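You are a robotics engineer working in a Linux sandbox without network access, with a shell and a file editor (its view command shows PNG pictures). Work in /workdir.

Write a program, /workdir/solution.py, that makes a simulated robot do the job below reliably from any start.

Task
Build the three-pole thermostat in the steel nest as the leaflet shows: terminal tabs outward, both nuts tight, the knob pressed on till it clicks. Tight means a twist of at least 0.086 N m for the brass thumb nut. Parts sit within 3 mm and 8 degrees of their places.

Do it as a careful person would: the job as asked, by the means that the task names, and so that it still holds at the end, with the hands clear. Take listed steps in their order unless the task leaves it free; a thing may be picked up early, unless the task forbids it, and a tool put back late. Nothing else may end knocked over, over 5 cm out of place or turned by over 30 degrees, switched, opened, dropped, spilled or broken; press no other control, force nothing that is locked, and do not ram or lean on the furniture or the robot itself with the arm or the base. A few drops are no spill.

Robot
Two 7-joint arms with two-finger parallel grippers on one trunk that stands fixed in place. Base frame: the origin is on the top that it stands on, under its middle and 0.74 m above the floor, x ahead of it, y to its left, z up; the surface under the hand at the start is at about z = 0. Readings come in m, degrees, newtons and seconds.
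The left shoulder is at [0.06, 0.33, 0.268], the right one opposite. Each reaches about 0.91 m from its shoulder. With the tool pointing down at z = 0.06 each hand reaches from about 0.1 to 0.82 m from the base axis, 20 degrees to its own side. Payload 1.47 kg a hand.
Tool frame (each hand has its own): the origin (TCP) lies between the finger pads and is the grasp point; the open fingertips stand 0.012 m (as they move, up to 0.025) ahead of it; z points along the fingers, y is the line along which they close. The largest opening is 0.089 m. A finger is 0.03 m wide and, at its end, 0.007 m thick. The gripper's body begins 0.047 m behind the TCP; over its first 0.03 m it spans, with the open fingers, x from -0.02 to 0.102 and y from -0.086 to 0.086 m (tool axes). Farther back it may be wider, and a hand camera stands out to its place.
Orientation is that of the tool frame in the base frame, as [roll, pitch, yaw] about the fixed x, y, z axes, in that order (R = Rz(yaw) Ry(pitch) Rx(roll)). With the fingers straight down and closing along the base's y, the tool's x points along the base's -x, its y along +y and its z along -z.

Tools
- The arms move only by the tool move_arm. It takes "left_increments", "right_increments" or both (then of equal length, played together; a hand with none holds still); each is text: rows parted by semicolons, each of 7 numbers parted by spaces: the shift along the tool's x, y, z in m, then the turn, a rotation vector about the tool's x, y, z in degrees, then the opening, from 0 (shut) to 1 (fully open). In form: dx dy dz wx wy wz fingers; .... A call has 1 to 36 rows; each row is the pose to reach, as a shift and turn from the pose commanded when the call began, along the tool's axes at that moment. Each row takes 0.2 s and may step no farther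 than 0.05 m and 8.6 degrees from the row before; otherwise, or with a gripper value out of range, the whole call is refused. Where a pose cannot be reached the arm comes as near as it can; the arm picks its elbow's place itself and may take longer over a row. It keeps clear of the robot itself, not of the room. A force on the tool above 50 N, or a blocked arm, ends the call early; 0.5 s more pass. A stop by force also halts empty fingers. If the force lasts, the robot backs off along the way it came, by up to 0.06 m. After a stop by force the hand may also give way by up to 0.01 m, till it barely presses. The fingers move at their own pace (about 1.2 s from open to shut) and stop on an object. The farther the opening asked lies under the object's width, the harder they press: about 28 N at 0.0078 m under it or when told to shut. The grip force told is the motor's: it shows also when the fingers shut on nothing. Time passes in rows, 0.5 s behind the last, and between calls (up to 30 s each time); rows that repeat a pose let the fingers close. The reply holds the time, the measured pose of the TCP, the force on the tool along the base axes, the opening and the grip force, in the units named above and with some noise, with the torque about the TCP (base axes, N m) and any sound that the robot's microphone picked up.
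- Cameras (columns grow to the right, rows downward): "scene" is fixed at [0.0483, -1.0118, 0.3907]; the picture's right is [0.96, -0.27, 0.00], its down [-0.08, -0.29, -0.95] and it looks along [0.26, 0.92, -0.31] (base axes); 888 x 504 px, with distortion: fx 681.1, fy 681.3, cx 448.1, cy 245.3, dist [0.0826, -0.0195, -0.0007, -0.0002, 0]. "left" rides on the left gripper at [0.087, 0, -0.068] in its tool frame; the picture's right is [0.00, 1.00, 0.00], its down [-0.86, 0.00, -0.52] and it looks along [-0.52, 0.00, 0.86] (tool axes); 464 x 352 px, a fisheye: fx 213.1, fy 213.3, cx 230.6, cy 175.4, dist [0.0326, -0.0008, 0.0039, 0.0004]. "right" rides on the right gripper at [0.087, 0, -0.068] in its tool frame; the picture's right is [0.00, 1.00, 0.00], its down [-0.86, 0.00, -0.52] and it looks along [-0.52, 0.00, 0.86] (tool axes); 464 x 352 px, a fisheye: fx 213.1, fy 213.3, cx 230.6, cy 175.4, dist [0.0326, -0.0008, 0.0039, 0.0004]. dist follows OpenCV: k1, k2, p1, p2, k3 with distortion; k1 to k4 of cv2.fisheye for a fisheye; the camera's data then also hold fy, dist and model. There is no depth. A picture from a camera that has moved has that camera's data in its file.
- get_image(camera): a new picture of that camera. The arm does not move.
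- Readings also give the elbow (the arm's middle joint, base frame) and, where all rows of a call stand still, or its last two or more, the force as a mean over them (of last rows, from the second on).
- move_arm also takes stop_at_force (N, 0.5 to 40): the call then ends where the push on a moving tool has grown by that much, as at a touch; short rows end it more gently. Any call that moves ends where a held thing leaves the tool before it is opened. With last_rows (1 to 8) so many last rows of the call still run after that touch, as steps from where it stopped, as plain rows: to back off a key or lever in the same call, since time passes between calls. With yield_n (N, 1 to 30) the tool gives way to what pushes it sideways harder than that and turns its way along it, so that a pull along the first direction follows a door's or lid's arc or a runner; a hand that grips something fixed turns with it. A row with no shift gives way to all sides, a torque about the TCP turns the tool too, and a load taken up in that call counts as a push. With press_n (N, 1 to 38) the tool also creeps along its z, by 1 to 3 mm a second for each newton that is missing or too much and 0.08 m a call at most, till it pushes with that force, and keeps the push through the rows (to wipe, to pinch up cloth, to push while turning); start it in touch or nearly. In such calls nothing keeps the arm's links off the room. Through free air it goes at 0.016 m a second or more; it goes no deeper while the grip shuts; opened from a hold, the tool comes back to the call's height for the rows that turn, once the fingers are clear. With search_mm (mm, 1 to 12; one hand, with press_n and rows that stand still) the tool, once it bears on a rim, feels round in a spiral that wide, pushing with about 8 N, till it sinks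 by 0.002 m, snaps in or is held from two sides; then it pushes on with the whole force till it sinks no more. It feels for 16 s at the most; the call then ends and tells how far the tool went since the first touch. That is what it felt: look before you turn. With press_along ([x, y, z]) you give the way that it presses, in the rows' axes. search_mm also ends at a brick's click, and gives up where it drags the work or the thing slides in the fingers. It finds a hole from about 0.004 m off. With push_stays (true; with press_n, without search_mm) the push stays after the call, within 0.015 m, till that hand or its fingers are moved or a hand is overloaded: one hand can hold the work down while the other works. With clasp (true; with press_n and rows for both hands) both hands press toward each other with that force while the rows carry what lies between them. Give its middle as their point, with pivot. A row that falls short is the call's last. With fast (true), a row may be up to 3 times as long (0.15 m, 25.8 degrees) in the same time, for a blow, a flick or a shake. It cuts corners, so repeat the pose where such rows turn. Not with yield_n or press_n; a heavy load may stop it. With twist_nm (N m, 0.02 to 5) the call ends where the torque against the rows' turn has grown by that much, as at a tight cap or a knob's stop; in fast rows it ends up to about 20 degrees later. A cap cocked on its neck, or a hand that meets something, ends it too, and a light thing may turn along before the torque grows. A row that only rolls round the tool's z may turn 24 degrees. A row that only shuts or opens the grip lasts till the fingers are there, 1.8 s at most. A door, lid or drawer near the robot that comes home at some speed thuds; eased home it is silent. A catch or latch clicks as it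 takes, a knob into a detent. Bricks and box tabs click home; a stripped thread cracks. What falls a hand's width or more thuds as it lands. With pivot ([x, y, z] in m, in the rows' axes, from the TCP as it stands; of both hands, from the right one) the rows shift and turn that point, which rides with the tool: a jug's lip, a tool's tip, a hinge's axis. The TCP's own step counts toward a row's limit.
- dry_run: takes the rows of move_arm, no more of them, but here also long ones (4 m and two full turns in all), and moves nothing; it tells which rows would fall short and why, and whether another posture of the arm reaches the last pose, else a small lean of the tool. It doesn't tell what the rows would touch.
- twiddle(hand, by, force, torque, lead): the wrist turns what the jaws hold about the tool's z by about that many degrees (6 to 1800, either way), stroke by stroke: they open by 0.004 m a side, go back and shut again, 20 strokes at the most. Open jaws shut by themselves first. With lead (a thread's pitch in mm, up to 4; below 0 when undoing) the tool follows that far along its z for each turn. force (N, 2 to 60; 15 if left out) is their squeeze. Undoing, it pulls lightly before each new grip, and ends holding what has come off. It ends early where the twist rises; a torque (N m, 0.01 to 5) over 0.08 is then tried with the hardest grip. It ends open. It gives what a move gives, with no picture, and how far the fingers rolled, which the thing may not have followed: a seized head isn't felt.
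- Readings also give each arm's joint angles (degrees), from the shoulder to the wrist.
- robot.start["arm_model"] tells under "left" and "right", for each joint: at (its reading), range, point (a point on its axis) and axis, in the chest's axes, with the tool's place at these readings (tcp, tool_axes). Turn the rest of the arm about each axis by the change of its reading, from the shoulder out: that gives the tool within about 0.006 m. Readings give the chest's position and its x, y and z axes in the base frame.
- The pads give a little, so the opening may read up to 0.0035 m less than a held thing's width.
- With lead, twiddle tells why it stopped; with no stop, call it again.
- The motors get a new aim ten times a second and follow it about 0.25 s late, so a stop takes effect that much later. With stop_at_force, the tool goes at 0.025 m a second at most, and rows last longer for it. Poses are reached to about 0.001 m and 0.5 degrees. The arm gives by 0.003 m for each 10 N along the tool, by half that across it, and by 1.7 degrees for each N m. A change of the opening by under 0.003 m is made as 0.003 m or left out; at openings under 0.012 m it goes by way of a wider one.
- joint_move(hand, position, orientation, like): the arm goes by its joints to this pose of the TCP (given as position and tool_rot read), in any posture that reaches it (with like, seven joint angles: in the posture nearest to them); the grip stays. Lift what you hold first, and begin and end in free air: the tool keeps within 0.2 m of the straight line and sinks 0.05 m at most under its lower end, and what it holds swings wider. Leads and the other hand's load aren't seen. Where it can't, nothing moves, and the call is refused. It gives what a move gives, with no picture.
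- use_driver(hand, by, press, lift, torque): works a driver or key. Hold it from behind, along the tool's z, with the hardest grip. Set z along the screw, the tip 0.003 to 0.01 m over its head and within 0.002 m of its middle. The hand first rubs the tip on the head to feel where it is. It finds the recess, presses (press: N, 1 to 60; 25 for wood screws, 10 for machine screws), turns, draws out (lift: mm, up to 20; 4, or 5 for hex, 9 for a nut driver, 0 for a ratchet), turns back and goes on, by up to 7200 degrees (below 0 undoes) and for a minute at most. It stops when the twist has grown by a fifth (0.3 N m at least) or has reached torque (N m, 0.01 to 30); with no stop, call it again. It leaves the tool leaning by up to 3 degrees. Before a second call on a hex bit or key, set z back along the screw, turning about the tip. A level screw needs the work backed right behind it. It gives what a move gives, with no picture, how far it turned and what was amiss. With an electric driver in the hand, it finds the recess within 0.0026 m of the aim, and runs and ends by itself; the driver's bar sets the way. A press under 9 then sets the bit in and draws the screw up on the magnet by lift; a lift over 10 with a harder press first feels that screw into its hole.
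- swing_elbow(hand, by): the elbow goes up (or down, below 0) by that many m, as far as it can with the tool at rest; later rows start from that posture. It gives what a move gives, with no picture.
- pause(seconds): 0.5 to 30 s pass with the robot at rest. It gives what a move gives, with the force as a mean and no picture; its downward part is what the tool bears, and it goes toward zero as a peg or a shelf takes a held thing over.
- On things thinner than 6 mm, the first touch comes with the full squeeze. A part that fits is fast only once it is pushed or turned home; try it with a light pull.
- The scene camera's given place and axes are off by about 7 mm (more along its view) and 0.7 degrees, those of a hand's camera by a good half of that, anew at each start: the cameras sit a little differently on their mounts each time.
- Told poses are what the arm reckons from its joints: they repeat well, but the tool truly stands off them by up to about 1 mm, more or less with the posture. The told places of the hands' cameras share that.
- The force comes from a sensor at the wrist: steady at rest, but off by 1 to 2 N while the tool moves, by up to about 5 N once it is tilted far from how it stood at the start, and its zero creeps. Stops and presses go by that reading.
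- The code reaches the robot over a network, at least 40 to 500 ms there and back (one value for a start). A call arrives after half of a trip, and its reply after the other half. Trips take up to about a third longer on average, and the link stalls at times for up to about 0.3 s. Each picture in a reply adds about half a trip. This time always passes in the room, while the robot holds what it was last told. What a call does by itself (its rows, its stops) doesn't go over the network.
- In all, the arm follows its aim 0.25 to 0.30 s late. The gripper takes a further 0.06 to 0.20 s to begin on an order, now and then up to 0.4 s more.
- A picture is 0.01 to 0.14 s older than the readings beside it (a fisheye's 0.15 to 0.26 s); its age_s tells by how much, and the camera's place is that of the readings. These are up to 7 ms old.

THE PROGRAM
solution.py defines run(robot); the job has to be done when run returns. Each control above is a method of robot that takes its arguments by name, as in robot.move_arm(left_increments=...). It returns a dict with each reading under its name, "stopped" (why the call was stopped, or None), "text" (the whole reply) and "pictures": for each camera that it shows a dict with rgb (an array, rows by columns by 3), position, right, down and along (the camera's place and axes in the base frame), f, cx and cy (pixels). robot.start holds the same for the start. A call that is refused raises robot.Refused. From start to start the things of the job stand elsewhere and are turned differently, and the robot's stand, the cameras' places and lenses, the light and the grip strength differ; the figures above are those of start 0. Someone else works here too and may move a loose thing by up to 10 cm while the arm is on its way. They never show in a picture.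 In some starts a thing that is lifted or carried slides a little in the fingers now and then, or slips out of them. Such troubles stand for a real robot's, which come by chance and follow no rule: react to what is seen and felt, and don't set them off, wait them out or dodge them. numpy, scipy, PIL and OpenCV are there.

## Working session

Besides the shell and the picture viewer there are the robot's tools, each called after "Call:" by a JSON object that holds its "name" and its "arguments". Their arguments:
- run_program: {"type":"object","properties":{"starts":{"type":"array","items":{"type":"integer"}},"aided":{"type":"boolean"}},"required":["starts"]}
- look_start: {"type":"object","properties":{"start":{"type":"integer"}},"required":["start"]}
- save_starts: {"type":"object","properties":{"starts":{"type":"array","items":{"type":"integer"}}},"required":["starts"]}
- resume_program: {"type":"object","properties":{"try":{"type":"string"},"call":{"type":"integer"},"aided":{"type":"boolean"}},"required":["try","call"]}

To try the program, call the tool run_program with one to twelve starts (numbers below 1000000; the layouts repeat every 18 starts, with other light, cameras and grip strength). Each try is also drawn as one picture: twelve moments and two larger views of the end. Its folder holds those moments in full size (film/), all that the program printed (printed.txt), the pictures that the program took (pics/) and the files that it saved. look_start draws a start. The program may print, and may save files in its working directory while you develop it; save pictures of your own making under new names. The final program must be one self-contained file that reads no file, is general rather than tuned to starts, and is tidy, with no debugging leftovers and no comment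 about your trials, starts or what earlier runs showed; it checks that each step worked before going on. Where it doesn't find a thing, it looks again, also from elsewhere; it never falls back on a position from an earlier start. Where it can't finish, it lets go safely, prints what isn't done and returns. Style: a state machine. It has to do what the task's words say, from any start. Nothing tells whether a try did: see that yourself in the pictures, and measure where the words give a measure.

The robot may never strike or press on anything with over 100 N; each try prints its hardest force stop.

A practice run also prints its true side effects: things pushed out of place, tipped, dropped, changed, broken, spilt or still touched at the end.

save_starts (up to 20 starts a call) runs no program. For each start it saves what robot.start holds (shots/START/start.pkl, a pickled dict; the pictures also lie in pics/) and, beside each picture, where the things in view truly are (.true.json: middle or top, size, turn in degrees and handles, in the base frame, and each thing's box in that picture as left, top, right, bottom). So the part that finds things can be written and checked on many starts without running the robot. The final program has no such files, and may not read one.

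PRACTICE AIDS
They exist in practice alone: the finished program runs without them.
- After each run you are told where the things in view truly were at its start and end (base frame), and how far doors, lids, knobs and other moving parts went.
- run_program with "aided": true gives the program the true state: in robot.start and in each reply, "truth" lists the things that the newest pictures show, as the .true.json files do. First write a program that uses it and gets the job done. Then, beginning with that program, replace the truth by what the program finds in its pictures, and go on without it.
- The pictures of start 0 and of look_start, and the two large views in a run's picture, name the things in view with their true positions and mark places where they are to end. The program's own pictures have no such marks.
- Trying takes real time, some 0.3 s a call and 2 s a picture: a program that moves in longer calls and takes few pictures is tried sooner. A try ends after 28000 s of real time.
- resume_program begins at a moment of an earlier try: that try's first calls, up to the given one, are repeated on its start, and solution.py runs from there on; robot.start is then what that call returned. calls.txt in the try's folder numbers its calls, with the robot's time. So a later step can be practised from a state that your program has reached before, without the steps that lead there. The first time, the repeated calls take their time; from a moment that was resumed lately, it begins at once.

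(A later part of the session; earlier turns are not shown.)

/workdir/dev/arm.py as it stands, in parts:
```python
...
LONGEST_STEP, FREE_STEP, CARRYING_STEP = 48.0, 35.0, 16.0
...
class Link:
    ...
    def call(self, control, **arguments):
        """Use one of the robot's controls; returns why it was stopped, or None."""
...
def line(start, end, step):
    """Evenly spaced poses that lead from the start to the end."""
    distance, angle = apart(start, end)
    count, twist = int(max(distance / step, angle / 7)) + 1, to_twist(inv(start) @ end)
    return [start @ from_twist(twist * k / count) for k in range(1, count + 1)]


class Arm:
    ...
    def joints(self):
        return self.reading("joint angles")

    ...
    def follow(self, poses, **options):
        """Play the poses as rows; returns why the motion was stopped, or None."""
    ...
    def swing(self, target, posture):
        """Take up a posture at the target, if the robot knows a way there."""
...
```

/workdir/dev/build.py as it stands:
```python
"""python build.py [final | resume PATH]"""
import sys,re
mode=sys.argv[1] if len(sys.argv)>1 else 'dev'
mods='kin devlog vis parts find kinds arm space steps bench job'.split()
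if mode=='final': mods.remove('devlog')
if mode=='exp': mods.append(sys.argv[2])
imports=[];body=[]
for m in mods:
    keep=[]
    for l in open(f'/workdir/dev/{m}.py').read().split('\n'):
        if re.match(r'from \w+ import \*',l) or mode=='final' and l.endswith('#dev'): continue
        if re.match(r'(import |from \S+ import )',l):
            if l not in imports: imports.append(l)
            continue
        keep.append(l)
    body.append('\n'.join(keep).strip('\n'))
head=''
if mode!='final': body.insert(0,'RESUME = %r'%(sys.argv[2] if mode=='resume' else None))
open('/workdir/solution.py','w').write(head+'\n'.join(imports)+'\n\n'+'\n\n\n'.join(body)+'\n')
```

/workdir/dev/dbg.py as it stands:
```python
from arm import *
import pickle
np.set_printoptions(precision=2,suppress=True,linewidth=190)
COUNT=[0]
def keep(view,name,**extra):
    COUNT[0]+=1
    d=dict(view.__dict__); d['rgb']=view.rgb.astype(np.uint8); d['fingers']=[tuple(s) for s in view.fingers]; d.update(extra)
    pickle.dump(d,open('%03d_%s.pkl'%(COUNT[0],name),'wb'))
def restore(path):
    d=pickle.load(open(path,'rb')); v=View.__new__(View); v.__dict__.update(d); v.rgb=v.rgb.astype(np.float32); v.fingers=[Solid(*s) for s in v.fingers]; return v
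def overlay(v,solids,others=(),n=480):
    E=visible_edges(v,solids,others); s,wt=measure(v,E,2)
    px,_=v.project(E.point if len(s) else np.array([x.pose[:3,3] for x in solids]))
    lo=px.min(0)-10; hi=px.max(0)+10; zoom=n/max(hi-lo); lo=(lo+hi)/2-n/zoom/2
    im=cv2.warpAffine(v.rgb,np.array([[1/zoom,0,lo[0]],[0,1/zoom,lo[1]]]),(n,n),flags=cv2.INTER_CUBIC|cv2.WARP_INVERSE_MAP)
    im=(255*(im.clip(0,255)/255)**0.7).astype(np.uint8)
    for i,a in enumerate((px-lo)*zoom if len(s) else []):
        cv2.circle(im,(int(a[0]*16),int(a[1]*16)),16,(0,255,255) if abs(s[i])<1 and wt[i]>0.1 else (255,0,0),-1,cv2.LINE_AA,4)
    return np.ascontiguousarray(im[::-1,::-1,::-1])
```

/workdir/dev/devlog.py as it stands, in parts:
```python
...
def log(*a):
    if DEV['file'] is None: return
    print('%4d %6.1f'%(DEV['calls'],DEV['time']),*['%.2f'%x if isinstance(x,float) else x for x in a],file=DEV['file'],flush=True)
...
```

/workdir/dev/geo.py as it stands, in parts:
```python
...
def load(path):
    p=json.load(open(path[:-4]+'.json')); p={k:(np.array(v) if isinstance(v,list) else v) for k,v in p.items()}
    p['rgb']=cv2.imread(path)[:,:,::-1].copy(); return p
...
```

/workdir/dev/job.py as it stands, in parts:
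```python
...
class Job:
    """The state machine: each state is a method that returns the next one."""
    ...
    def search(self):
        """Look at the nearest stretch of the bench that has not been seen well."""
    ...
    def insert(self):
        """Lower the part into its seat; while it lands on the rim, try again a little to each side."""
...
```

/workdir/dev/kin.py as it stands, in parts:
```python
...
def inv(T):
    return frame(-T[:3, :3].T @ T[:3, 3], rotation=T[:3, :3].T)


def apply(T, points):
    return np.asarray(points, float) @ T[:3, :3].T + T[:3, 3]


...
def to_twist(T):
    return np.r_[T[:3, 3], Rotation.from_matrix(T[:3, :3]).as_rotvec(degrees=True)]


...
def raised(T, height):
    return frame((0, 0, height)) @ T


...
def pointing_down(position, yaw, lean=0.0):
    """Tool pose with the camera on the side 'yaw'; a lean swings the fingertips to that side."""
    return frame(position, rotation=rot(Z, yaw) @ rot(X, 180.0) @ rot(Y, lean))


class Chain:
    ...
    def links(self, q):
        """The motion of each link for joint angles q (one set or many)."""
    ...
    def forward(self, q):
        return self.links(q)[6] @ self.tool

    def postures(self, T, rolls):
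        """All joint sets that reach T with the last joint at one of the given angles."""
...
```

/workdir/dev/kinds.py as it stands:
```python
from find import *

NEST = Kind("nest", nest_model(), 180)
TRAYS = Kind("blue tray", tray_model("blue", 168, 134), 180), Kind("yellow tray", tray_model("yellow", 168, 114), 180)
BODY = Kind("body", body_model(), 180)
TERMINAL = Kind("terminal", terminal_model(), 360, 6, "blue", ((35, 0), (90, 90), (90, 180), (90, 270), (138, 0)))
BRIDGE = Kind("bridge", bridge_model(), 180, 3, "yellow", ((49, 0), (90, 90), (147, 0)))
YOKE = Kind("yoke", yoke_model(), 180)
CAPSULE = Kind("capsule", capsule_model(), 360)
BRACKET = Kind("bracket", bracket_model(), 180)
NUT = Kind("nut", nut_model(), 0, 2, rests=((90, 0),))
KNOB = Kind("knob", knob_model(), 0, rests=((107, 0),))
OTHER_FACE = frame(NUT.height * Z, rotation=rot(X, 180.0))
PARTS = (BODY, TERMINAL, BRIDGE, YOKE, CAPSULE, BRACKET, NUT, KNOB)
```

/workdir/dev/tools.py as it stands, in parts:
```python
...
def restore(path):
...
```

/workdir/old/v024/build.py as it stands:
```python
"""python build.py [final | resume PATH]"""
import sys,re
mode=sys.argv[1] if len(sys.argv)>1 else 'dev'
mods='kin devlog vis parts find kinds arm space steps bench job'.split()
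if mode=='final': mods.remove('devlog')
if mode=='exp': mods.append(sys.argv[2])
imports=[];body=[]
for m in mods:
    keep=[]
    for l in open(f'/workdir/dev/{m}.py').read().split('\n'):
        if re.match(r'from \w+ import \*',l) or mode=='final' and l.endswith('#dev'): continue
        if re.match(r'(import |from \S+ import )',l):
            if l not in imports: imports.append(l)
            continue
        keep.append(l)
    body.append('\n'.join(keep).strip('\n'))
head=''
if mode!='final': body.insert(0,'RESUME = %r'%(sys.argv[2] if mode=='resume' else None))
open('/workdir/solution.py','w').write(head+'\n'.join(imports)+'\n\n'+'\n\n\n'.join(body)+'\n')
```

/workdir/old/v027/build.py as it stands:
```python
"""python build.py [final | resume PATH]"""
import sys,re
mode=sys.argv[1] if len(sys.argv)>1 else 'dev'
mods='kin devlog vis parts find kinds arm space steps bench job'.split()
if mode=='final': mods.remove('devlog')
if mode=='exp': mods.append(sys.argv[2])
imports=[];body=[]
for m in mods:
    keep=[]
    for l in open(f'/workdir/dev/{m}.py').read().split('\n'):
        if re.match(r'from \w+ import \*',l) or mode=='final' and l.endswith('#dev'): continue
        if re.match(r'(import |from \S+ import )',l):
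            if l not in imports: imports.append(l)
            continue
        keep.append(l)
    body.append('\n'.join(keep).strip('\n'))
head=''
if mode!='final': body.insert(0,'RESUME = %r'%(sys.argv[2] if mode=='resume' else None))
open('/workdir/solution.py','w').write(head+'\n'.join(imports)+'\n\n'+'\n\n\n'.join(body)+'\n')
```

```bash
cd /workdir; cat old/v017/exp3.py; grep -h "leant" runs/026_start0/log.txt runs/026_start2/log.txt | cut -c1-200 | head; ls runs | tr '\n' ' ' | cut -c1-900; echo; for d in runs/00*; do grep -l "joint_move" $d/calls.txt 2>/dev/null; done | head -20; python - <<'E'
import pickle
s=pickle.load(open('/workdir/shots/0/start.pkl','rb')); print(s['arm_model']['right']['range'], s['arm_model']['left']['range'])
E
```

```text
from dbg import *
def best(a,T):
    q=a.chain.postures(T,np.arange(-171,172,1.))
    cost=abs(q[:,2])+abs(q[:,4])
    return q[np.argmin(cost)]
def pol(a,r,b,z,y,lean=0):
    S=a.chain.shoulder
    return pointing_down((S[0]+r*np.cos(np.radians(b)),S[1]+r*np.sin(np.radians(b)),z),b+y,lean)
def run(robot):
    link=Link(robot); L,R=Arm(link,'left'),Arm(link,'right')
    def jm(a,T):
        q0=a.reading('joint angles'); t0=link.latest['time']; q=best(a,T); r=a.swing(T,q); q1=a.reading('joint angles')
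        print('jm %s dq'%a.name[0],(q-q0).round(),'dt %.1f'%(link.latest['time']-t0),'dev',abs(q1-q).max().round(1),'err',to_twist(inv(T)@a.pose)[:3],r)
    def rows(a,T):
        q0=a.reading('joint angles'); t0=link.latest['time']; q=best(a,T)
        n=int(abs(q-q0).max()/4)+1; P=[a.chain.forward(q0+(q-q0)*k/n) for k in range(1,n)]+[T]
        r=a.follow(P); q1=a.reading('joint angles')
        print('rows dq',(q-q0).round(),'dt %.1f'%(link.latest['time']-t0),'dev',(q1-q).round(),'err',to_twist(inv(T)@a.pose)[:3],r)
    jm(L,pol(L,330,30,280,0))
    seq=[(400,0,200,0),(400,40,200,0),(400,-40,200,0),(400,70,200,0),(300,20,150,120),(300,20,150,-120),(600,-30,150,-60),(250,30,120,60),(500,60,250,140),(450,-20,200,-150),(400,0,200,0)]
    for s in seq: jm(R,pol(R,*s))
    for s in seq[1:]: rows(R,pol(R,*s))
    print(link.robot.dry_run(right_increments='0 0.3 0.1 0 0 0 1')['text'][-600:])
 350  929.2       ~ move_arm {'stop_at_force': 6} z 72.2 F [0.0, 0.0, -0.3] w 10.0 ['the right forearm leant on something, up to 79 N', 'hardest press of base, trunk or arm so far: 76 N', 'stopped in 
 351  932.6       ~ move_arm {'stop_at_force': 5} z 60.2 F [-0.5, 0.1, -0.3] w 10.0 ['the right forearm leant on something, up to 56 N', 'hardest press of base, trunk or arm so far: 76 N', 'stopped in
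 352  934.2       ~ move_arm {} z 60.3 F [-0.4, 0.0, -0.3] w 10.0 ['the right forearm leant on something, up to 14 N', 'hardest press of base, trunk or arm so far: 76 N']
 356  941.8       ~ move_arm {'stop_at_force': 6} z 60.5 F [-0.1, 0.1, 0.0] w 10.0 ['the right forearm leant on something, up to 54 N', 'hardest press of base, trunk or arm so far: 76 N', 'stopped in 
 357  943.5       ~ move_arm {'stop_at_force': 5} z 60.8 F [-0.3, 0.1, -0.1] w 10.0 ['the right forearm leant on something, up to 91 N', 'hardest press of base, trunk or arm so far: 90 N', 'stopped in
 358  945.2       ~ move_arm {} z 60.8 F [-0.2, 0.1, -0.1] w 10.0 ['the right forearm leant on something, up to 20 N', 'hardest press of base, trunk or arm so far: 90 N']
 359  947.1       ~ move_arm {} z 83.7 F [-0.5, -0.2, -0.4] w 10.0 ['the right forearm leant on something, up to 18 N', 'hardest press of base, trunk or arm so far: 90 N']
 362  952.8       ~ move_arm {'stop_at_force': 6} z 59.8 F [-0.2, 0.1, -0.6] w 10.0 ['the right forearm leant on something, up to 51 N', 'hardest press of base, trunk or arm so far: 90 N', 'stopped in
 363  954.5       ~ move_arm {'stop_at_force': 5} z 60.1 F [-0.2, 0.0, -0.6] w 10.0 ['the right forearm leant on something, up to 56 N', 'hardest press of base, trunk or arm so far: 90 N', 'stopped in
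 368  963.7       ~ move_arm {'stop_at_force': 6} z 61.8 F [-0.2, -0.4, -0.5] w 10.0 ['the right forearm leant on something, up to 52 N', 'hardest press of base, trunk or arm so far: 90 N', 'stopped i
003_start0 004_start0 005_start0 006_start0 007_start0 008_start0 009_start0 010_start0 011_start0 012_start0 013_start10 014_start0 015_start0 016_start0 017_start1 017_start2 017_start3 017_start4 018_start1 018_start2 018_start3 018_start5 018_start6 018_start7 018_start8 018_start9 019_start5 020_start0 020_start12 020_start16 020_start5 020_start7 020_start8 021_start0 022_start0 022_start7 023_start0 023_start7 024_start11 024_start13 024_start14 024_start15 024_start17 024_start18 024_start21 024_start22 024_start23 024_start28 024_start30 024_start34 025_start0 025_start1 025_start2 025_start4 025_start7 025_start8 026_start0 026_start1 026_start2 026_start4 027_start0 027_start1 027_start2 027_start4 028_start100 028_start101 028_start102 028_start103 028_start104 028_start105 028_start106 028_start107 028_start108 028_start109 028_start110 028_start111 029_start112 029_start113

runs/005_start0/calls.txt
runs/006_start0/calls.txt
runs/007_start0/calls.txt
runs/008_start0/calls.txt
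runs/009_start0/calls.txt
[[-175.0, 175.0], [-116.0, 118.0], [-175.0, 175.0], [-3.0, 181.0], [-175.0, 175.0], [-95.0, 178.0], [-175.0, 175.0]] [[-175.0, 175.0], [-116.0, 118.0], [-175.0, 175.0], [-3.0, 181.0], [-175.0, 175.0], [-95.0, 178.0], [-175.0, 175.0]]
```

```bash
cd /workdir; grep -l "^rows dq" runs/*/printed.txt | head -2 | xargs cat | cut -c1-170 | head -30
```

```text
jm l dq [-92.   5.  24.  10.  13. -13. 138.] dt 3.6 dev 0.6 err [-0.1 -0.4  0.4] None
jm r dq [-59.  12.  21.  16.   8. -27. 139.] dt 3.8 dev 2.0 err [-0.4  0.3 -0.4] None
jm r dq [38.  0.  2. -0.  1.  0. -0.] dt 2.6 dev 1.9 err [ 0.09  1.27 -0.2 ] None
jm r dq [-78.  -0.  -2.   0.  -0.  -0.   0.] dt 3.4 dev 2.0 err [ 0.52 -1.37  0.2 ] None
jm r dq [108.  -0.   2.   0.   0.  -0.  -0.] dt 3.4 dev 2.4 err [1.07 0.24 0.5 ] None
jm r dq [ -48.  -17.   -2.   23.   -0.   -6. -120.] dt 3.3 dev 1.2 err [-0.18  0.4   0.3 ] None
jm r dq [ -1.  -0.   1.   0.   1.  -0. 240.] dt 6.5 dev 0.6 err [-0.24  0.35  0.5 ] None
jm r dq [-51.  57.   0. -66.   0.   9. -60.] dt 3.1 dev 1.5 err [-1.1  -0.78 -0.5 ] None
jm r dq [  59.  -66.    1.   78.   -1.  -11. -120.] dt 4.2 dev 0.5 err [ 0.    0.19 -0.1 ] None
jm r dq [ 30.  42.   0. -61.   1.  19. -80.] dt 2.8 dev 6.7 err [-0.07  0.49 -0.2 ] None
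jm r dq [-74.  -7.  -6.  17.   1. -10. 290.] dt 6.7 dev 3.8 err [ 0.29 -0.14 -0.2 ] None
jm r dq [  16.   -9.    4.   10.   -0.   -0. -150.] dt 4.0 dev 1.4 err [ 0.5 -0.6  0.1] None
rows dq [39. -0.  1.  0.  0.  0. -0.] dt 2.9 dev [-19.  -1.  18.  -0.   5.   0.  -4.] err [-0.37  0.1  -0.7 ] None
rows dq [-61.   1. -18.   0.  -5.  -0.   4.] dt 4.0 dev [ 21.  -1. -20.  -0.  -5.   0.   4.] err [ 1.24  0.11 -0.3 ] None
rows dq [89.  1. 20.  0.  5. -0. -4.] dt 5.5 dev [-34.  -2.  32.  -0.   8.   0.  -6.] err [1.86 0.38 0.1 ] None
rows dq [ -16.  -15.  -32.   23.   -8.   -7. -114.] dt 6.7 dev [ 9. -0. -9. -0. -5.  0.  4.] err [-0.58 -0.7   1.2 ] None
rows dq [ -9.   0.   9.   0.   5.  -0. 236.] dt 13.5 dev [-37.  -6.  36.  -1.  24.   4. -20.] err [0.04 0.2  0.4 ] None
rows dq [-13.  63. -37. -65. -24.   5. -40.] dt 4.4 dev [-9.  0. 12. -0. -7.  0.  4.] err [ 0.7  -0.18 -1.1 ] None
rows dq [  69.  -67.  -12.   78.    6.  -12. -124.] dt 7.3 dev [-22.  -3.  25.  -1.  20.   3. -15.] err [-0.2  -1.11 -0.7 ] None
rows dq [ 52.  46. -25. -60. -20.  16. -65.] dt 4.3 dev [-29.   1.  30.  -0.  -3.   0.   2.] err [ 0.21  0.59 -0.4 ] None
rows dq [-51.  -8. -30.  17.   3. -10. 288.] dt 16.1 dev [ 13.   0. -13.  -1.  -0.   0.   0.] err [-1.46 -0.55 -0.6 ] None
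rows dq [   7.  -10.   13.   11.    0.   -1. -150.] dt 9.4 dev [10.  0. -9. -0. -2.  0.  2.] err [ 1.  -0.1  0. ] None
every row is in reach
```

```bash
cd /workdir/dev; cat > xelb.py <<'E'
from job import *
def run(robot):
    np.set_printoptions(precision=1,suppress=True,linewidth=200)
    job = Job(robot); L,R=job.arms; link=job.link
    def best(a,T):
        q=a.chain.postures(T,np.arange(-171,172,1.)); return q[np.argmin(abs(q[:,2])+abs(q[:,4]))]
    def elbow(a,q): return apply(a.chain.links(q)[3],a.chain.points[3])
    def say(tag,a,T,t0):
        q=best(a,T); print(tag,'dt %.1f'%(link.latest['time']-t0),'q',a.joints.round(),'dev',(a.joints-q).round(),'drop %.0f'%(elbow(a,q)[2]-elbow(a,a.joints)[2]),'err',to_twist(inv(T)@a.pose))
    T=pointing_down((200,560,300),60); L.swing(T,best(L,T))
    A,B=pointing_down((520,-20,200),-10),pointing_down((412,-100,200),175)
    C,D=pointing_down((250,-420,200),-30),pointing_down((600,-330,200),-130)
    for a,b in ((A,B),(B,A),(A,C),(C,D),(D,A)):
        t0=link.latest['time']; R.swing(a,best(R,a)); say('jm',R,a,t0)
        q0,q1=best(R,a),best(R,b); n=int(abs(q1-q0).max()/6.5)+2; P=list(R.chain.forward(np.linspace(q0,q1,n)))[1:]
        P=[T for x,y in zip([R.aim]+P,P) for T in line(x,y,LONGEST_STEP)]
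        for k in range(0,len(P),8):
            t0=link.latest['time']; R.follow(P[k:k+8]); say('  rows',R,P[k:k+8][-1],t0)
        t0=link.latest['time']; R.follow([b]*12); say('  still',R,b,t0)
        for by in (0.03,0.3):
            t0=link.latest['time']
            try: r=link.call('swing_elbow',hand='right',by=by)
            except Trouble as e: r=e
            say('  elbow %s'%r,R,b,t0)
        print([l for l in link.latest['text'].split('\n') if not l.startswith(('left','right','chest','time'))])
        t0=link.latest['time']; R.follow([raised(b,20),raised(b,40),raised(b,20),b,b]); say('  updown',R,b,t0)
E
python build.py exp xelb
```

```text
(no output)
```

Call:
{"name": "run_program", "arguments": {"starts": [0]}}

```text
start 0: the program ran to its end; ended at 98 s after 44 calls; force stops 0; side effects: none; picture: runs/030_start0/film.png
truly, at the start (base frame, m): ceramic switch body middle [0.222, 0.233, 0.036], turned -124.0 degrees; brass terminal middle [0.195, 0.076, 0.013], turned -107.0 degrees; brass terminal middle [0.185, 0.032, 0.013], turned -102.0 degrees; brass terminal middle [0.176, -0.011, 0.013], turned -97.0 degrees; brass terminal middle [0.24, 0.065, 0.013], turned -107.0 degrees; brass terminal middle [0.23, 0.022, 0.013], turned -102.0 degrees; brass terminal middle [0.221, -0.021, 0.013], turned -97.0 degrees; contact bridge middle [0.404, 0.064, 0.02], turned -59.0 degrees; contact bridge middle [0.425, 0.025, 0.02], turned -63.0 degrees; contact bridge middle [0.445, -0.013, 0.02], turned -67.0 degrees; pusher yoke middle [0.222, -0.238, 0.005], turned 136.0 degrees; sensor capsule middle [0.492, -0.486, 0.008], turned -2.0 degrees; spindle bracket middle [0.331, -0.487, 0.016], turned -163.0 degrees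; brass thumb nut middle [0.334, -0.254, 0.005], turned 84.0 degrees; brass thumb nut middle [0.395, -0.363, 0.005], turned 162.0 degrees; dial knob middle [0.413, -0.23, 0.01], turned 33.0 degrees
truly, at the end (base frame, m): ceramic switch body middle [0.222, 0.233, 0.036], turned -124.0 degrees; brass terminal middle [0.195, 0.076, 0.013], turned -107.0 degrees; brass terminal middle [0.185, 0.032, 0.013], turned -102.0 degrees; brass terminal middle [0.176, -0.011, 0.013], turned -97.0 degrees; brass terminal middle [0.24, 0.065, 0.013], turned -107.0 degrees; brass terminal middle [0.23, 0.022, 0.013], turned -102.0 degrees; brass terminal middle [0.221, -0.021, 0.013], turned -97.0 degrees; contact bridge middle [0.404, 0.064, 0.02], turned -59.0 degrees; contact bridge middle [0.425, 0.025, 0.02], turned -63.0 degrees; contact bridge middle [0.445, -0.013, 0.02], turned -67.0 degrees; pusher yoke middle [0.222, -0.238, 0.005], turned 136.0 degrees; sensor capsule middle [0.492, -0.486, 0.008], turned -2.0 degrees; spindle bracket middle [0.331, -0.487, 0.016], turned -163.0 degrees; brass thumb nut middle [0.334, -0.254, 0.005], turned 84.0 degrees; brass thumb nut middle [0.395, -0.363, 0.005], turned 162.0 degrees; dial knob middle [0.413, -0.23, 0.01], turned 33.0 degrees
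9. -0. -7.  1.  7.] drop 3 err [-0.   0.1 -0.3  0.  -0.1  0. ]
[]
  updown dt 2.0 q [-15. -57.  -9. 163.  -8.  74.  12.] dev [10. -1. -8. -0. -7.  1.  7.] drop 3 err [-0.1  0.4 -0.4  0.  -0.1  0.1]
jm dt 1.4 q [-24. -57.  -1. 164.  -1.  73.   5.] dev [ 0.  0. -0. -0. -0.  0.  0.] drop -0 err [-0.2  0.1  0.2  0.  -0.1  0. ]
  rows dt 2.7 q [-32. -29.  15. 139.   7.  69.  48.] dev [-17.  -1.  15.  -0.   7.   1.  -7.] drop 2 err [-0.1 -0.2 -0.4 -0.2 -0.1  0. ]
  rows dt 2.7 q [-34.   1.  29. 115.  -0.  65. 105.] dev [-29.   0.  29.  -0.  -0.   0.   0.] drop 0 err [-0.1 -0.7 -0.4 -0.1  0.   0.2]
  rows dt 1.8 q [-26.  16.  29. 103.  -9.  62. 136.] dev [-26.   2.  29.  -0.  -9.   0.   6.] drop 2 err [ 0.  -0.1  0.2  0.3  0.1  0. ]
  still dt 3.5 q [-26.  16.  29. 104.  -9.  62. 136.] dev [-26.   2.  29.   0.  -9.   0.   6.] drop 2 err [ 0.3  0.2  0.3  0.3 -0.  -0.1]
  elbow None dt 1.4 q [-26.  16.  29. 104.  -9.  62. 136.] dev [-26.   2.  29.   0.  -9.   0.   6.] drop 2 err [ 0.3  0.2  0.3  0.3 -0.  -0.1]
  elbow None dt 1.4 q [-26.  16.  29. 104.  -9.  62. 136.] dev [-26.   2.  29.   0.  -9.   0.   6.] drop 2 err [ 0.3  0.2  0.3  0.3 -0.  -0.1]
[]
  updown dt 2.0 q [-28.  17.  32. 103. -10.  63. 137.] dev [-28.   2.  31.  -0. -10.   1.   7.] drop 3 err [ 0.3  0.4 -0.5 -0.   0.1 -0. ]
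jm dt 1.9 q [  1.  15.  -1. 103.   0.  62. 130.] dev [ 1.  0. -1. -0.  0.  0. -0.] drop 0 err [-0.4  0.2 -0.1 -0.1  0.  -0. ]
  rows dt 2.6 q [  4.  16.   6. 102.  -2.  63. 107.] dev [-7.  0.  8. -0. -3.  0.  2.] drop 0 err [ 0.1  0.3  0.5 -0.2  0.1  0.2]
  rows dt 2.6 q [  8.  16.  13. 101.  -4.  63.  84.] dev [-11.   0.  12.   0.  -4.  -0.   3.] drop 0 err [ 0.   0.2 -0.2  0.1  0.1 -0. ]
  rows dt 2.7 q [ 12.  18.  20. 100.  -7.  63.  61.] dev [-19.   1.  21.   0.  -7.   0.   5.] drop 1 err [-0.3  0.3 -0.1  0.1 -0.  -0.1]
  rows dt 1.8 q [14. 19. 23. 99. -8. 64. 49.] dev [-20.   1.  23.  -0.  -8.   0.   5.] drop 2 err [-0.3  0.4 -0.1 -0.   0.  -0.2]
  still dt 3.5 q [14. 19. 23. 99. -8. 64. 49.] dev [-20.   1.  23.  -0.  -8.   0.   5.] drop 2 err [-0.2  0.6 -0.2  0.1 -0.  -0.1]
  elbow None dt 1.3 q [14. 19. 23. 99. -8. 64. 49.] dev [-20.   1.  23.  -0.  -8.   0.   5.] drop 2 err [-0.2  0.6 -0.2  0.1 -0.  -0.1]
  elbow None dt 1.3 q [14. 19. 23. 99. -8. 64. 49.] dev [-20.   1.  23.  -0.  -8.   0.   5.] drop 2 err [-0.2  0.6 -0.2  0.1 -0.  -0.1]
[]
  updown dt 2.2 q [14. 19. 23. 99. -8. 64. 49.] dev [-20.   1.  23.  -0.  -8.   0.   5.] drop 2 err [-0.2  0.4  0.   0.1 -0.1 -0.1]
```

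```bash
cd /workdir; head -34 runs/030_start0/printed.txt | sed 's/err.*//; s/  */ /g' | cut -c1-130
```

```text
jm dt 3.2 q [34. 18. -0. 99. 0. 63. 44.] dev [ 0. 0. -0. -0. 0. 0. 0.] drop 0 
 rows dt 2.7 q [ 29. 10. 6. 108. -1. 62. -6.] dev [-3. -0. 3. 0. -1. -0. 0.] drop -0 
 rows dt 2.6 q [ 25. 4. 9. 116. -0. 60. -58.] dev [-14. -0. 15. 0. -1. -0. 1.] drop -0 
 rows dt 2.6 q [ 24. -3. 9. 125. 1. 59. -110.] dev [-7. -0. 6. -0. 0. 0. -0.] drop 0 
 rows dt 2.1 q [ 26. -8. 7. 130. 1. 58. -143.] dev [-6. -0. 6. -0. 1. 0. -1.] drop 0 
 still dt 3.4 q [ 26. -8. 7. 130. 1. 58. -143.] dev [-6. -0. 6. -0. 1. 0. -1.] drop 0 
 elbow None dt 1.4 q [ 26. -8. 7. 130. 1. 58. -143.] dev [-6. -0. 6. -0. 1. 0. -1.] drop 0 
 elbow None dt 1.3 q [ 26. -8. 7. 130. 1. 58. -143.] dev [-6. -0. 6. -0. 1. 0. -1.] drop 0 
[]
 updown dt 2.1 q [ 26. -8. 7. 130. 1. 57. -143.] dev [-6. -0. 6. 0. 1. -0. -1.] drop 0 
jm dt 1.3 q [ 26. -8. 7. 130. 1. 58. -143.] dev [-6. -0. 6. 0. 1. 0. -1.] drop 0 
 rows dt 2.7 q [ 24. -0. 10. 121. 0. 59. -91.] dev [ 21. 0. -21. -0. -0. 0. 0.] drop 0 
 rows dt 2.7 q [ 25. 6. 9. 113. -1. 61. -39.] dev [-4. 0. 4. -0. -1. 0. 0.] drop 0 
 rows dt 2.6 q [ 34. 13. -0. 105. 0. 62. 12.] dev [ 1. 0. -1. -0. 0. -0. 0.] drop 0 
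 rows dt 2.1 q [37. 18. -3. 99. 1. 63. 43.] dev [ 3. 0. -3. -0. 1. 0. -1.] drop 0 
 still dt 3.4 q [37. 18. -3. 99. 1. 63. 43.] dev [ 3. 0. -3. -0. 1. 0. -1.] drop 0 
 elbow None dt 1.4 q [37. 18. -3. 99. 1. 63. 43.] dev [ 3. 0. -3. -0. 1. 0. -1.] drop 0 
 elbow None dt 1.3 q [37. 18. -3. 99. 1. 63. 43.] dev [ 3. 0. -3. -0. 1. 0. -1.] drop 0 
[]
 updown dt 2.0 q [36. 17. -3. 99. 1. 63. 43.] dev [ 2. -0. -3. 0. 1. -0. -1.] drop -0 
jm dt 1.3 q [36. 18. -3. 99. 1. 63. 43.] dev [ 3. 0. -3. -0. 1. 0. -1.] drop 0 
 rows dt 2.7 q [ 25. -7. -11. 121. -2. 66. 32.] dev [ 11. -0. -11. 0. -1. -0. 1.] drop 0 
 rows dt 2.8 q [ 4. -54. -20. 158. -16. 75. 25.] dev [ 24. -3. -19. -1. -16. 3. 17.] drop 13 
 rows dt 1.2 q [ -0. -60. -21. 163. -18. 76. 24.] dev [ 24. -4. -21. -1. -18. 4. 18.] drop 18 
 still dt 3.4 q [ -0. -60. -21. 163. -18. 77. 24.] dev [ 24. -4. -21. -1. -18. 4. 18.] drop 17 
 elbow None dt 1.5 q [-15. -57. -9. 164. -8. 74. 12.] dev [10. -1. -8. -0. -7. 1. 7.] drop 3 
 elbow None dt 1.4 q [-15. -57. -9. 163. -8. 74. 12.] dev [10. -1. -9. -0. -7. 1. 7.] drop 3 
[]
 updown dt 2.0 q [-15. -57. -9. 163. -8. 74. 12.] dev [10. -1. -8. -0. -7. 1. 7.] drop 3 
jm dt 1.4 q [-24. -57. -1. 164. -1. 73. 5.] dev [ 0. 0. -0. -0. -0. 0. 0.] drop -0 
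 rows dt 2.7 q [-32. -29. 15. 139. 7. 69. 48.] dev [-17. -1. 15. -0. 7. 1. -7.] drop 2 
 rows dt 2.7 q [-34. 1. 29. 115. -0. 65. 105.] dev [-29. 0. 29. -0. -0. 0. 0.] drop 0 
 rows dt 1.8 q [-26. 16. 29. 103. -9. 62. 136.] dev [-26. 2. 29. -0. -9. 0. 6.] drop 2 
 still dt 3.5 q [-26. 16. 29. 104. -9. 62. 136.] dev [-26. 2. 29. 0. -9. 0. 6.] drop 2 
```

```bash
cd /workdir/runs; awk '$1>=384 && $1<=420' 029_start117/log.txt | grep -v "picture\|~" | cut -c1-170; grep -B9 -A12 "NOT SEATED" 029_start117/log.txt | grep -v "picture\|~" | cut -c1-170;  grep -B6 -A8 "NOT SEATED" 029_start126/log.txt | grep -v "picture\|~" | cut -c1-170
```

```text
 385  934.1 shown nut(253,-341,-0|0.94) (0.98, 0.88, 46)
 385  934.1 == grasp nut 2
 389  945.2 width 16.00 tool off [ 0.06  0.05 -0.35 -0.1   0.1   0.  ]
 389  945.2 == carry nut 2
 389  945.2 route right [ 253. -341.   80.] [380.  35. 163.] [ 48.   7.   1. 120.  -0.  53. -41.]
 391  953.4       q [ 96. -66. -55. 150.  75. -58. -42.]
 392  958.6       q [ 115.  -47.  -52.  123.   94.  -35. -102.]
 393  963.8       q [ 175.  -56.  -84.   91.  115.  -71. -166.]
 394  964.7 posture off by [ 128.  -61.  -87.  -29.  117. -123. -126.] (101.44469357700248, 28.061815169582836)
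 395  966.2 TROUBLE the right hand does not get there
 395  966.2 == recover nut 2
 397  969.0 == carry nut 2
 397  969.0 route right [415.  64. 250.] [380.  35. 163.] [ 48.   7.   1. 120.  -0.  53. -41.]
 398  975.0       q [ 141.  -35.  -66.   97.   93.  -36. -137.]
 400  982.6       q [ 169.  -49.  -51.   83.   87.  -48. -175.]
 402  984.5 posture off by [ 119.  -54.  -54.  -35.   93. -101. -134.] (475.4904321070766, 84.31085407151807)
 403  990.2       q [ 176.  -60.  -73.   96.  106.  -79. -174.]
 404  991.6 TROUBLE the right hand does not get there
 404  991.6 == recover nut 2
 406  994.4 == put_aside nut 2
 406  994.4 == carry nut 2
 406  994.4 route right [386.  61. 260.] [ 453. -157.   80.] [ 22.   6.   2. 137.  -0.  37.  84.]
 407 1000.0       q [ 140.  -41.  -61.  106.   87.  -49. -115.]
 408 1005.2       q [138. -46. -50. 107.  67. -46. -87.]
 410 1015.5       q [158. -57. -92. 102. 111. -67. -60.]
 411 1018.3 posture off by [ 134.  -67. -104.  -30.  117. -108. -129.] (0.5213937419543615, 0.1414235677451938)
 412 1020.2 == set_down nut 2
 415 1028.0 == choose nut 2
 415 1028.0 blue(279,226,83|0.93) yell(575,198,82|0.86) knob(377,91,0|0.91) nut(453,-157,-0|1.00)
 415 1028.0 == approach nut 2
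 415 1028.0 plan right nut(453,-157,-0|1.00) (16, 2.5, 0.0, 0.0) 30 cost 20.06 60.00 [380.48  34.84  75.94   0.01  -0.02 -30.17] leans 0.00 -0.00
 415 1028.0 route right [ 453. -157.   76.] [ 453. -157.   76.] [ 22.   7.   2. 137.  -0.  36.  84.]
 417 1035.0 posture off by [ 134.  -68. -104.  -30.  116. -108. -128.] (0.6093023044122774, 0.14142134726243338)
 419 1039.8 shown nut(454,-158,0|0.97) (1.0, 0.92, 48)
 419 1039.8 == grasp nut 2
 256  534.2 touch [1.1 0. ] lift 5.2: 7.2 7.1 7.1 off [-1.29 -0.12] F [ 0.2 -0.1  0.7]
 260  541.6 touch [-0.55  0.95] lift 4.9: 0.1 0.0 0.0 off [0.86 0.73] F [ 0.5 -0.6  0.6]
 260  541.6 == release bridge 2
 262  544.6 == check bridge 2
 263  544.6 register [-1.06 -1.13  0.53 -0.06 -0.37  0.03] 0.88 437 base [-0.01 -0.12 -0.   -0.   -0.   -0.15] 0.87 154
 263  544.6 seated [-0.16 -0.05  2.94 -0.29 -0.37  2.6 ] 0.40 29
 263  544.6 NOT SEATED
 265  548.8       q [ 40.  12.   8. 125.  -2.  44. -76.]
 265  548.8 == check bridge 2
 266  548.8 register [-1.88 -1.02  0.7   0.02  0.01  0.04] 0.91 472 base [ 0.15 -0.15 -0.02 -0.    0.    0.05] 0.80 84
 266  548.8 seated [ 0.08  0.11 -0.17 -0.25  0.17 -0.3 ] 0.90 26
 266  548.8 == go_on bridge 2
 266  548.8 == choose bridge 3
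 266  548.8 blue(279,226,83|0.93) yell(575,198,82|0.89) nut(256,-340,0|1.00) brac(522,-143,34|0.98) knob(377,91,0|0.91) yoke(257,14,126|0.99) caps(348,-149,-136|0.89) nut
 266  548.8 == approach bridge 3
 266  548.8 plan left brid(583,242,-95|0.79) (14, 23, 0.0, -5.0) 28 cost 43.48 0 [381.04  19.08  19.83   0.03  -0.02 -90.24] leans -0.00 -0.00
 266  548.8 route left [379. -25. 124.] [583. 247. 124.] [ 10.  18.  -1. 112.   0.  50. -86.]
 272  549.5 touch [0. 0.] lift 4.3: 5.4 0.1 0.1 off [-0.   -0.19] F [-0.4  1.5  2.7]
 272  549.5 == release bridge 2
 274  552.4 == check bridge 2
 275  552.4 register [-0.28 -0.16  0.46  0.21  0.01  0.1 ] 0.92 457 base [-0.07  0.01  0.   -0.    0.    0.08] 0.89 177
 275  552.4 seated [ 0.03  0.16  0.74  0.11  0.15 -0.9 ] 0.40 23
 275  552.4 NOT SEATED
 277  556.6       q [ 44.  29.  21. 101. -13.  52. -55.]
 277  556.6 == check bridge 2
 278  556.6 register [-0.68 -0.37  0.63  0.15 -0.1   0.09] 0.90 458 base [-0.07 -0.1   0.   -0.    0.    0.07] 0.84 90
 278  556.6 seated [-0.29 -0.1  -0.26  0.26 -0.76 -0.1 ] 0.97 29
 278  556.6 == go_on bridge 2
 278  556.6 == choose bridge 3
 278  556.6 blue(208,28,77|0.92) yell(425,25,118|0.84) brac(331,-486,17|0.99) yoke(222,-237,136|0.89) nut(396,-361,-0|0.95) nut(334,-253,-0|0.94) knob(414,-228,-0|0.72) n
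```

```bash
cd /workdir/runs; awk '$1>=92 && $1<=140' 029_start113/log.txt | grep -v " route \|      q " | cut -c1-200
```

```text
  92  218.1       ~ move_arm {'stop_at_force': 6} z 54.2 F [0.1, 0.0, 0.6] w 9.9 ["stopped in row 12 (right hand): the force on the tool changed by as much as was asked; the commanded pose now lies on
  93  219.6       ~ move_arm {'press_n': 8} z 54.2 F [-1.0, -1.4, 8.7] w 9.9 []
  94  220.7 touch [0. 0.] lift 4.2: -0.1 -0.1 -0.0 off [0.03 0.07] F [0.8 1.4 2.4]
  94  220.7 == release terminal 1
  96  223.7 == check terminal 1
  97  223.7       picture 017_check wall 276 cpu 31
  97  223.7 register [-0.71 -1.2  -0.05 -0.02  0.15 -0.04] 0.88 467 base [-0.15 -0.02 -0.07 -0.    0.    0.06] 0.77 226
  97  223.7 seated [-0.09  0.01 -1.18  0.29 -0.16 -0.92] 0.82 42
  97  223.7 == go_on terminal 1
  97  223.7 == choose terminal 2
  97  223.7 yell(287,165,28|0.75) blue(308,-67,5|0.77) knob(697,-136,-0|0.86) brac(789,20,52|0.99) brid(327,185,-156|0.85) nut(789,-87,0|0.89) yoke(456,124,65|0.95) brid(249,145,31|0.93) nut(598,34,-0
  97  223.7 == approach terminal 2
  97  223.7 plan right term(269,-88,-1|0.90) (10, 10, 0.0, 7.0) 24 cost 50.80 0 [481.08  11.11  19.86  -0.01   0.    -0.02] leans -0.00 0.00
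  99  229.6 posture off by [ 77. -37. -81.  -5. -60.  25.  44.] (1.2931196155498854, 0.09828386934241042)
 101  232.1       picture 018_approach wall 283 cpu 32
 101  232.1 shown term(267,-88,-0|0.92) (1.0, 0.8, 51)
 101  232.1 == grasp terminal 2
 104  238.1       ~ move_arm {'stop_at_force': 9} z 47.0 F [0.5, 0.4, 1.0] w 23.9 ["stopped in row 4 (right hand): the force on the tool changed by as much as was asked; the commanded pose now lies on
 104  238.1 width 23.90 tool off [-0.59  0.86 -8.19 -0.   -0.2  -0.15]
 104  238.1 TROUBLE the fingers did not get hold of the terminal
 104  238.1 == recover terminal 2
 107  243.7 == survey terminal 2
 108  243.7       picture 019_survey wall 294 cpu 33
 108  243.7 suspects []
 108  243.7 == choose terminal 2
 108  243.7 blue(310,-68,5|0.90) yell(289,169,27|0.63) knob(697,-136,-0|0.86) brac(789,20,52|0.99) brid(327,185,-156|0.85) nut(789,-87,0|0.89) yoke(456,124,65|0.95) nut(598,34,-0|0.94) caps(537,-114,-
 108  243.7 == approach terminal 2
 108  243.7 plan right term(306,-39,5|0.87) (10, 10, 0.0, 7.0) 24 cost 50.58 0 [481.08  11.11  19.86  -0.01   0.    -0.02] leans 0.00 0.00
 109  249.1 posture off by [ 86.  -1. -86.   0.   2.  -0.  -2.] (0.47963185507860884, 0.11736282903133312)
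 111  251.7       picture 020_approach wall 302 cpu 36
 111  251.7 shown term(306,-39,5|0.96) (0.99, 0.9, 56)
 111  251.7 == grasp terminal 2
 114  258.4       ~ move_arm {'stop_at_force': 9} z 38.3 F [0.3, 0.2, 0.1] w 23.9 []
 115  260.3 width 9.90 tool off [ 0.01  0.09  0.61 -0.2   0.1  -0.04]
 115  260.3 == carry terminal 2
 117  265.9 posture off by [-45.  11.  52.  -1. -29.   5.  19.] (0.42249041681829347, 0.10577915100942081)
 118  267.8 == align terminal 2
 119  267.8       picture 021_align wall 317 cpu 38
 119  267.8 held [-0.08  0.08  0.22  0.01  0.25 -0.02] 0.64 25
 119  267.8 register [-0.79 -1.44 -0.12 -0.1   0.17 -0.08] 0.92 477 base [-0.1   0.02 -0.03 -0.    0.    0.1 ] 0.86 205
 119  267.8 correction [ 0.78  1.54 18.89  0.1  -0.03  0.02]
 119  267.8 == insert terminal 2
 121  272.8       ~ move_arm {'stop_at_force': 6} z 61.1 F [0.0, 0.2, 0.8] w 9.9 ["stopped in row 12 (right hand): the force on the tool changed by as much as was asked; the commanded pose now lies on
 122  274.3       ~ move_arm {'press_n': 8} z 61.0 F [-1.9, -1.6, 9.5] w 9.9 []
 123  275.4 touch [0. 3.] lift 0.1: 6.9 6.8 6.8 off [0.68 3.02] F [0.5 1.2 2.7]
 125  279.9       ~ move_arm {'stop_at_force': 6} z 54.1 F [0.0, 0.3, 0.5] w 9.9 ["stopped in row 12 (right hand): the force on the tool changed by as much as was asked; the commanded pose now lies on
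 126  281.4       ~ move_arm {'press_n': 8} z 54.0 F [-1.6, -1.1, 7.3] w 9.9 []
 127  282.5 touch [0. 0.] lift 4.5: 0.1 0.0 -0.0 off [ 0.34 -0.4 ] F [0.7 1.6 0. ]
 127  282.5 == release terminal 2
 129  285.4 == check terminal 2
 130  285.4       picture 022_check wall 335 cpu 39
 130  285.4 register [-1.11 -1.77  0.09 -0.11  0.11 -0.08] 0.91 491 base [ 0.13 -0.01 -0.01 -0.   -0.   -0.01] 0.87 219
 130  285.4 seated [-0.23 -0.09  1.28  0.18 -0.1  -2.2 ] 0.77 46
 130  285.4 == go_on terminal 2
 130  285.4 == choose terminal 3
 130  285.4 yell(289,169,27|0.63) blue(308,-67,5|0.85) knob(697,-136,-0|0.86) brac(789,20,52|0.99) brid(327,185,-156|0.85) nut(789,-87,0|0.89) yoke(456,124,65|0.95) nut(598,34,-0|0.94) caps(537,-114,-
 130  285.4 == approach terminal 3
 130  285.4 plan right term(262,-43,2|0.97) (10, 10, 0.0, 7.0) 24 cost 73.34 0 [ 519.09   49.14   19.81   -0.01   -0.02 -179.93] leans 0.00 -0.00
 132  290.9 posture off by [-67.  -8.  69.  -1.  22.   3. -16.] (0.5713919827327787, 0.1333281324570185)
 134  293.1       picture 023_approach wall 342 cpu 40
 134  293.1 shown term(262,-43,0|0.94) (0.99, 0.84, 53)
 134  293.1 == grasp terminal 3
 137  299.6       ~ move_arm {'stop_at_force': 9} z 38.7 F [0.1, 0.4, 0.1] w 23.9 []
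 138  301.5 width 9.90 tool off [-0.29  0.04  0.01  0.   -0.3   0.01]
 138  301.5 == carry terminal 3
```

```bash
cd /workdir/runs; awk '$1>=340 && $1<=389' 029_start117/log.txt | grep " route \|  q \|posture\|==\|plan" | cut -c1-170; awk '$1>=417' 029_start117/log.txt | grep " route \|  q \|posture" | cut -c1-170; python3 - <<'E'
import re,glob,numpy as np
n=0;big=[]
for f in sorted(glob.glob('/workdir/runs/02[89]_*/log.txt')):
    for l in open(f):
        m=re.search(r'posture off by \[(.*?)\]',l)
        if m:
            d=np.array(m.group(1).split(),float); n+=1
            if abs(d[4])>50: big.append((f.split('/')[3][4:],l.split()[0],d.astype(int).tolist()))
print(n,len(big)); [print(b) for b in big if b[0]!='start117']
E
```

```text
 340  689.5 == align bracket
 341  689.5 == insert bracket
 345  699.1 == release bracket
 347  702.4 == check bracket
 348  702.4 == go_on bracket
 348  702.4 == choose nut 1
 348  702.4 == approach nut 1
 348  702.4 plan right nut(441,-272,-0|0.98) (16, 2.5, 0.0, -0.0) 30 cost 38.87 120.00 [380.33 -35.09  75.9   -0.    -0.03  29.63] leans 0.00 0.00
 348  702.4 route left [380.  -1. 135.] [240. 545. 300.] [-50. -40.  -0. 139.  -0.  80.   0.]
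 349  716.0       q [-15. -33. -14. 137. -10.  76.   2.]
 350  718.2 route right [ 240. -544.  300.] [ 441. -272.   76.] [ 64.  -0. -56. 146.  -0.  34. -51.]
 352  726.3 posture off by [-74.  -0.  74.  -0.   1.   0.  -0.] (0.7886588405622894, 0.3740156804128352)
 354  728.7 == grasp nut 1
 358  739.9 == carry nut 1
 358  739.9 route right [ 441. -272.   79.] [380. -35. 162.] [ 43.  -2.  -1. 130.  -0.  51. -47.]
 360  747.2 posture off by [-35.  -0.  35.  -0.   1.  -0.  -1.] (1.3018994644510573, 0.13343356229667433)
 362  750.7 == align nut 1
 363  750.7 == insert nut 1
 371  765.5 == tighten nut 1
 377  913.8 == release nut 1
 379  916.5 == check nut 1
 380  916.5 == go_on nut 1
 380  916.5 == choose nut 2
 380  916.5 == approach nut 2
 380  916.5 plan right nut(256,-340,0|1.00) (16, 2.5, 0.0, -0.0) 30 cost 90.57 240.00 [380.48  34.84  75.94  -0.03  -0.01 149.83] leans 0.00 0.00
 380  916.5 route right [380. -36. 159.] [ 256. -340.   76.] [ 99. -74. -74. 164. 110. -79. -36.]
 382  927.8       q [ 74. -46. -41. 150.  67. -28.  19.]
 383  932.6       q [ 90. -44. -70. 160. 126. -53. -54.]
 383  932.6 posture off by [-10.  31.   4.  -4.  16.  26. -18.] (1.0604203421673188, 0.28284410946428395)
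 385  934.1 == grasp nut 2
 389  945.2 == carry nut 2
 389  945.2 route right [ 253. -341.   80.] [380.  35. 163.] [ 48.   7.   1. 120.  -0.  53. -41.]
 417 1035.0 posture off by [ 134.  -68. -104.  -30.  116. -108. -128.] (0.6093023044122774, 0.14142134726243338)
 423 1051.2 route right [ 454. -157.  127.] [380.  35. 162.] [ 48.   7.   1. 120.  -0.  53. 139.]
 425 1058.1       q [ 38.   8.  11. 119.  -2.  54. 140.]
 447 1249.3 route right [381.  34. 159.] [377.  91. 124.] [ 53.  18.  -0. 112.   0.  50. -37.]
 449 1256.9       q [ 27.  20.  28. 112. -12.  51. -29.]
 455 1269.0 route right [377.  91. 131.] [380.  -0. 166.] [ 45.   2.   1. 125.  -0.  53. -44.]
 474 1301.6 route right [381.  -1. 149.] [ 240. -544.  300.] [-50. -40.  -0. 139.  -0.  80.   0.]
 475 1307.8       q [-23. -33.  -7. 137.  -7.  76.  -0.]
274 22
('start100', '132', [111, 26, -88, 17, 95, 126, -84])
('start100', '143', [-151, -58, 116, -30, -119, -124, 130])
('start100', '158', [-105, -31, 78, -19, -126, -141, 112])
('start102', '317', [116, 24, -96, 16, 87, 130, -78])
('start102', '370', [100, 24, -101, 3, -102, -25, 89])
('start102', '380', [104, -87, -76, -6, -77, 48, 48])
('start106', '313', [-60, 34, 61, 6, 61, -37, -54])
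('start108', '31', [66, 30, -70, 5, -70, -32, 58])
('start108', '281', [-88, 31, 91, 5, 92, -32, -79])
('start108', '290', [85, -63, -73, -7, -70, 48, 54])
('start113', '54', [-60, 26, 68, 5, 66, -28, -53])
('start113', '84', [127, -78, -106, -3, -53, 18, 32])
('start113', '99', [77, -37, -81, -5, -60, 25, 44])
('start116', '510', [-47, 18, 61, 4, 56, -18, -39])
('start126', '42', [107, -75, -90, -6, -68, 36, 45])
('start126', '323', [85, -69, -69, -7, -72, 54, 55])
('start129', '92', [-76, 40, 83, -5, -61, 25, 41])
('start129', '159', [-75, 38, 81, -5, -58, 23, 40])
```

```bash
cd /workdir/runs; awk '$1>=97 && $1<=104' 029_start113/log.txt | grep  " route \|      q " | cut -c1-200; python3 - <<'E'
import re,glob,numpy as np
n=0;big=[]
for f in sorted(glob.glob('/workdir/runs/02[89]_*/log.txt')):
    st=''
    for l in open(f):
        if '==' in l: st=l.split('==')[1].strip()
        m=re.search(r' route (\w+) .*\[(.*?)\] \[([^\[]*?)\]$',l)
        if m:
            d=np.array(m.group(3).split(),float); n+=1
            if abs(d[4])>35 or d[5]<0: big.append((f.split('/')[3][9:],l.split()[0],st,m.group(1)[0],m.group(2),d.astype(int).tolist()))
print(n,len(big)); [print(*b) for b in big]
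E
cd ../dev; cat > /tmp/c113.py <<'E'
import sys; sys.path.insert(0,'/workdir/dev')
from tools import *
R='/workdir/runs/029_start113/'
ims=[restore(R+n).rgb.astype(np.uint8)[::-1,::-1,::-1] for n in('018_approach.pkl','019_survey.pkl')]
cv2.imwrite('/tmp/a.png',cv2.resize(np.hstack(ims),None,fx=1.5,fy=1.5))
E
python /tmp/c113.py
```

```text
  97  223.7 route right [487.  47. 124.] [276. -88.  76.] [  47.  -11.    2.  158.    1.   33. -131.]
  99  229.6       q [124. -48. -79. 153. -59.  58. -87.]
1166 25
100 28 approach switch body l 260. 399. 115. [21, -63, -46, 172, -44, 69, 20]
100 129 approach terminal 4 l 149. 154.  76. [-39, -74, 74, 164, -110, -79, 42]
100 385 approach bracket r  267. -444.   77. [5, -41, -44, 172, -38, 47, 80]
101 177 approach terminal 6 r 147. 110. 124. [-22, -31, 96, 128, 39, 55, 135]
102 179 approach terminal 6 l 147. 131.  76. [13, -72, 67, 172, 65, 75, -70]
102 315 approach bracket r  251. -301.   77. [-94, -75, 73, 165, -110, -80, 125]
102 366 approach nut 2 r   71. -152.  124. [24, -106, 57, 172, 59, 111, 16]
102 369 approach nut 2 r   68. -149.  124. [27, -102, 57, 172, 59, 107, -11]
106 311 approach bracket r  246. -318.  123. [61, -95, -56, 172, -57, 99, -64]
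108 29 approach switch body l 238. 262. 121. [-34, -90, 56, 172, 56, 94, -121]
108 280 approach yoke r  218. -239.  123. [90, -101, -57, 172, -59, 105, 127]
110 28 approach switch body l 263. 338. 115. [46, -77, -54, 172, -53, 81, 4]
111 40 carry switch body r 202.  95. 113. [66, -2, 0, 155, -27, -3, 24]
112 333 approach bracket r  232. -218.   77. [-29, -105, 74, 172, 76, 107, 55]
113 51 approach switch body r   97. -133.  115. [130, -81, -56, 172, -55, 85, -87]
115 28 approach switch body l 268. 300. 115. [51, -67, -49, 172, -47, 72, -84]
116 32 approach switch body l 253. 312. 115. [62, -92, -59, 172, -59, 96, -55]
116 508 approach nut 2 r  285. -355.   76. [39, -54, -58, 172, -54, 58, 76]
117 380 approach nut 2 r  256. -340.   76. [99, -74, -74, 164, 110, -79, -36]
124 302 approach bracket r  246. -316.  123. [61, -94, -56, 172, -57, 99, -64]
126 31 approach switch body l 223. 232. 115. [-27, -96, 59, 172, 60, 100, 36]
126 33 approach switch body l 242. 262. 121. [-31, -85, 54, 172, 54, 89, 1]
126 313 approach yoke r  222. -237.  123. [-26, -94, 56, 172, 57, 99, 24]
128 41 approach switch body l 264. 338. 115. [45, -74, -53, 172, -51, 79, 3]
129 40 carry switch body r 199.  92. 114. [65, -3, 1, 156, -30, -3, 27]
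```

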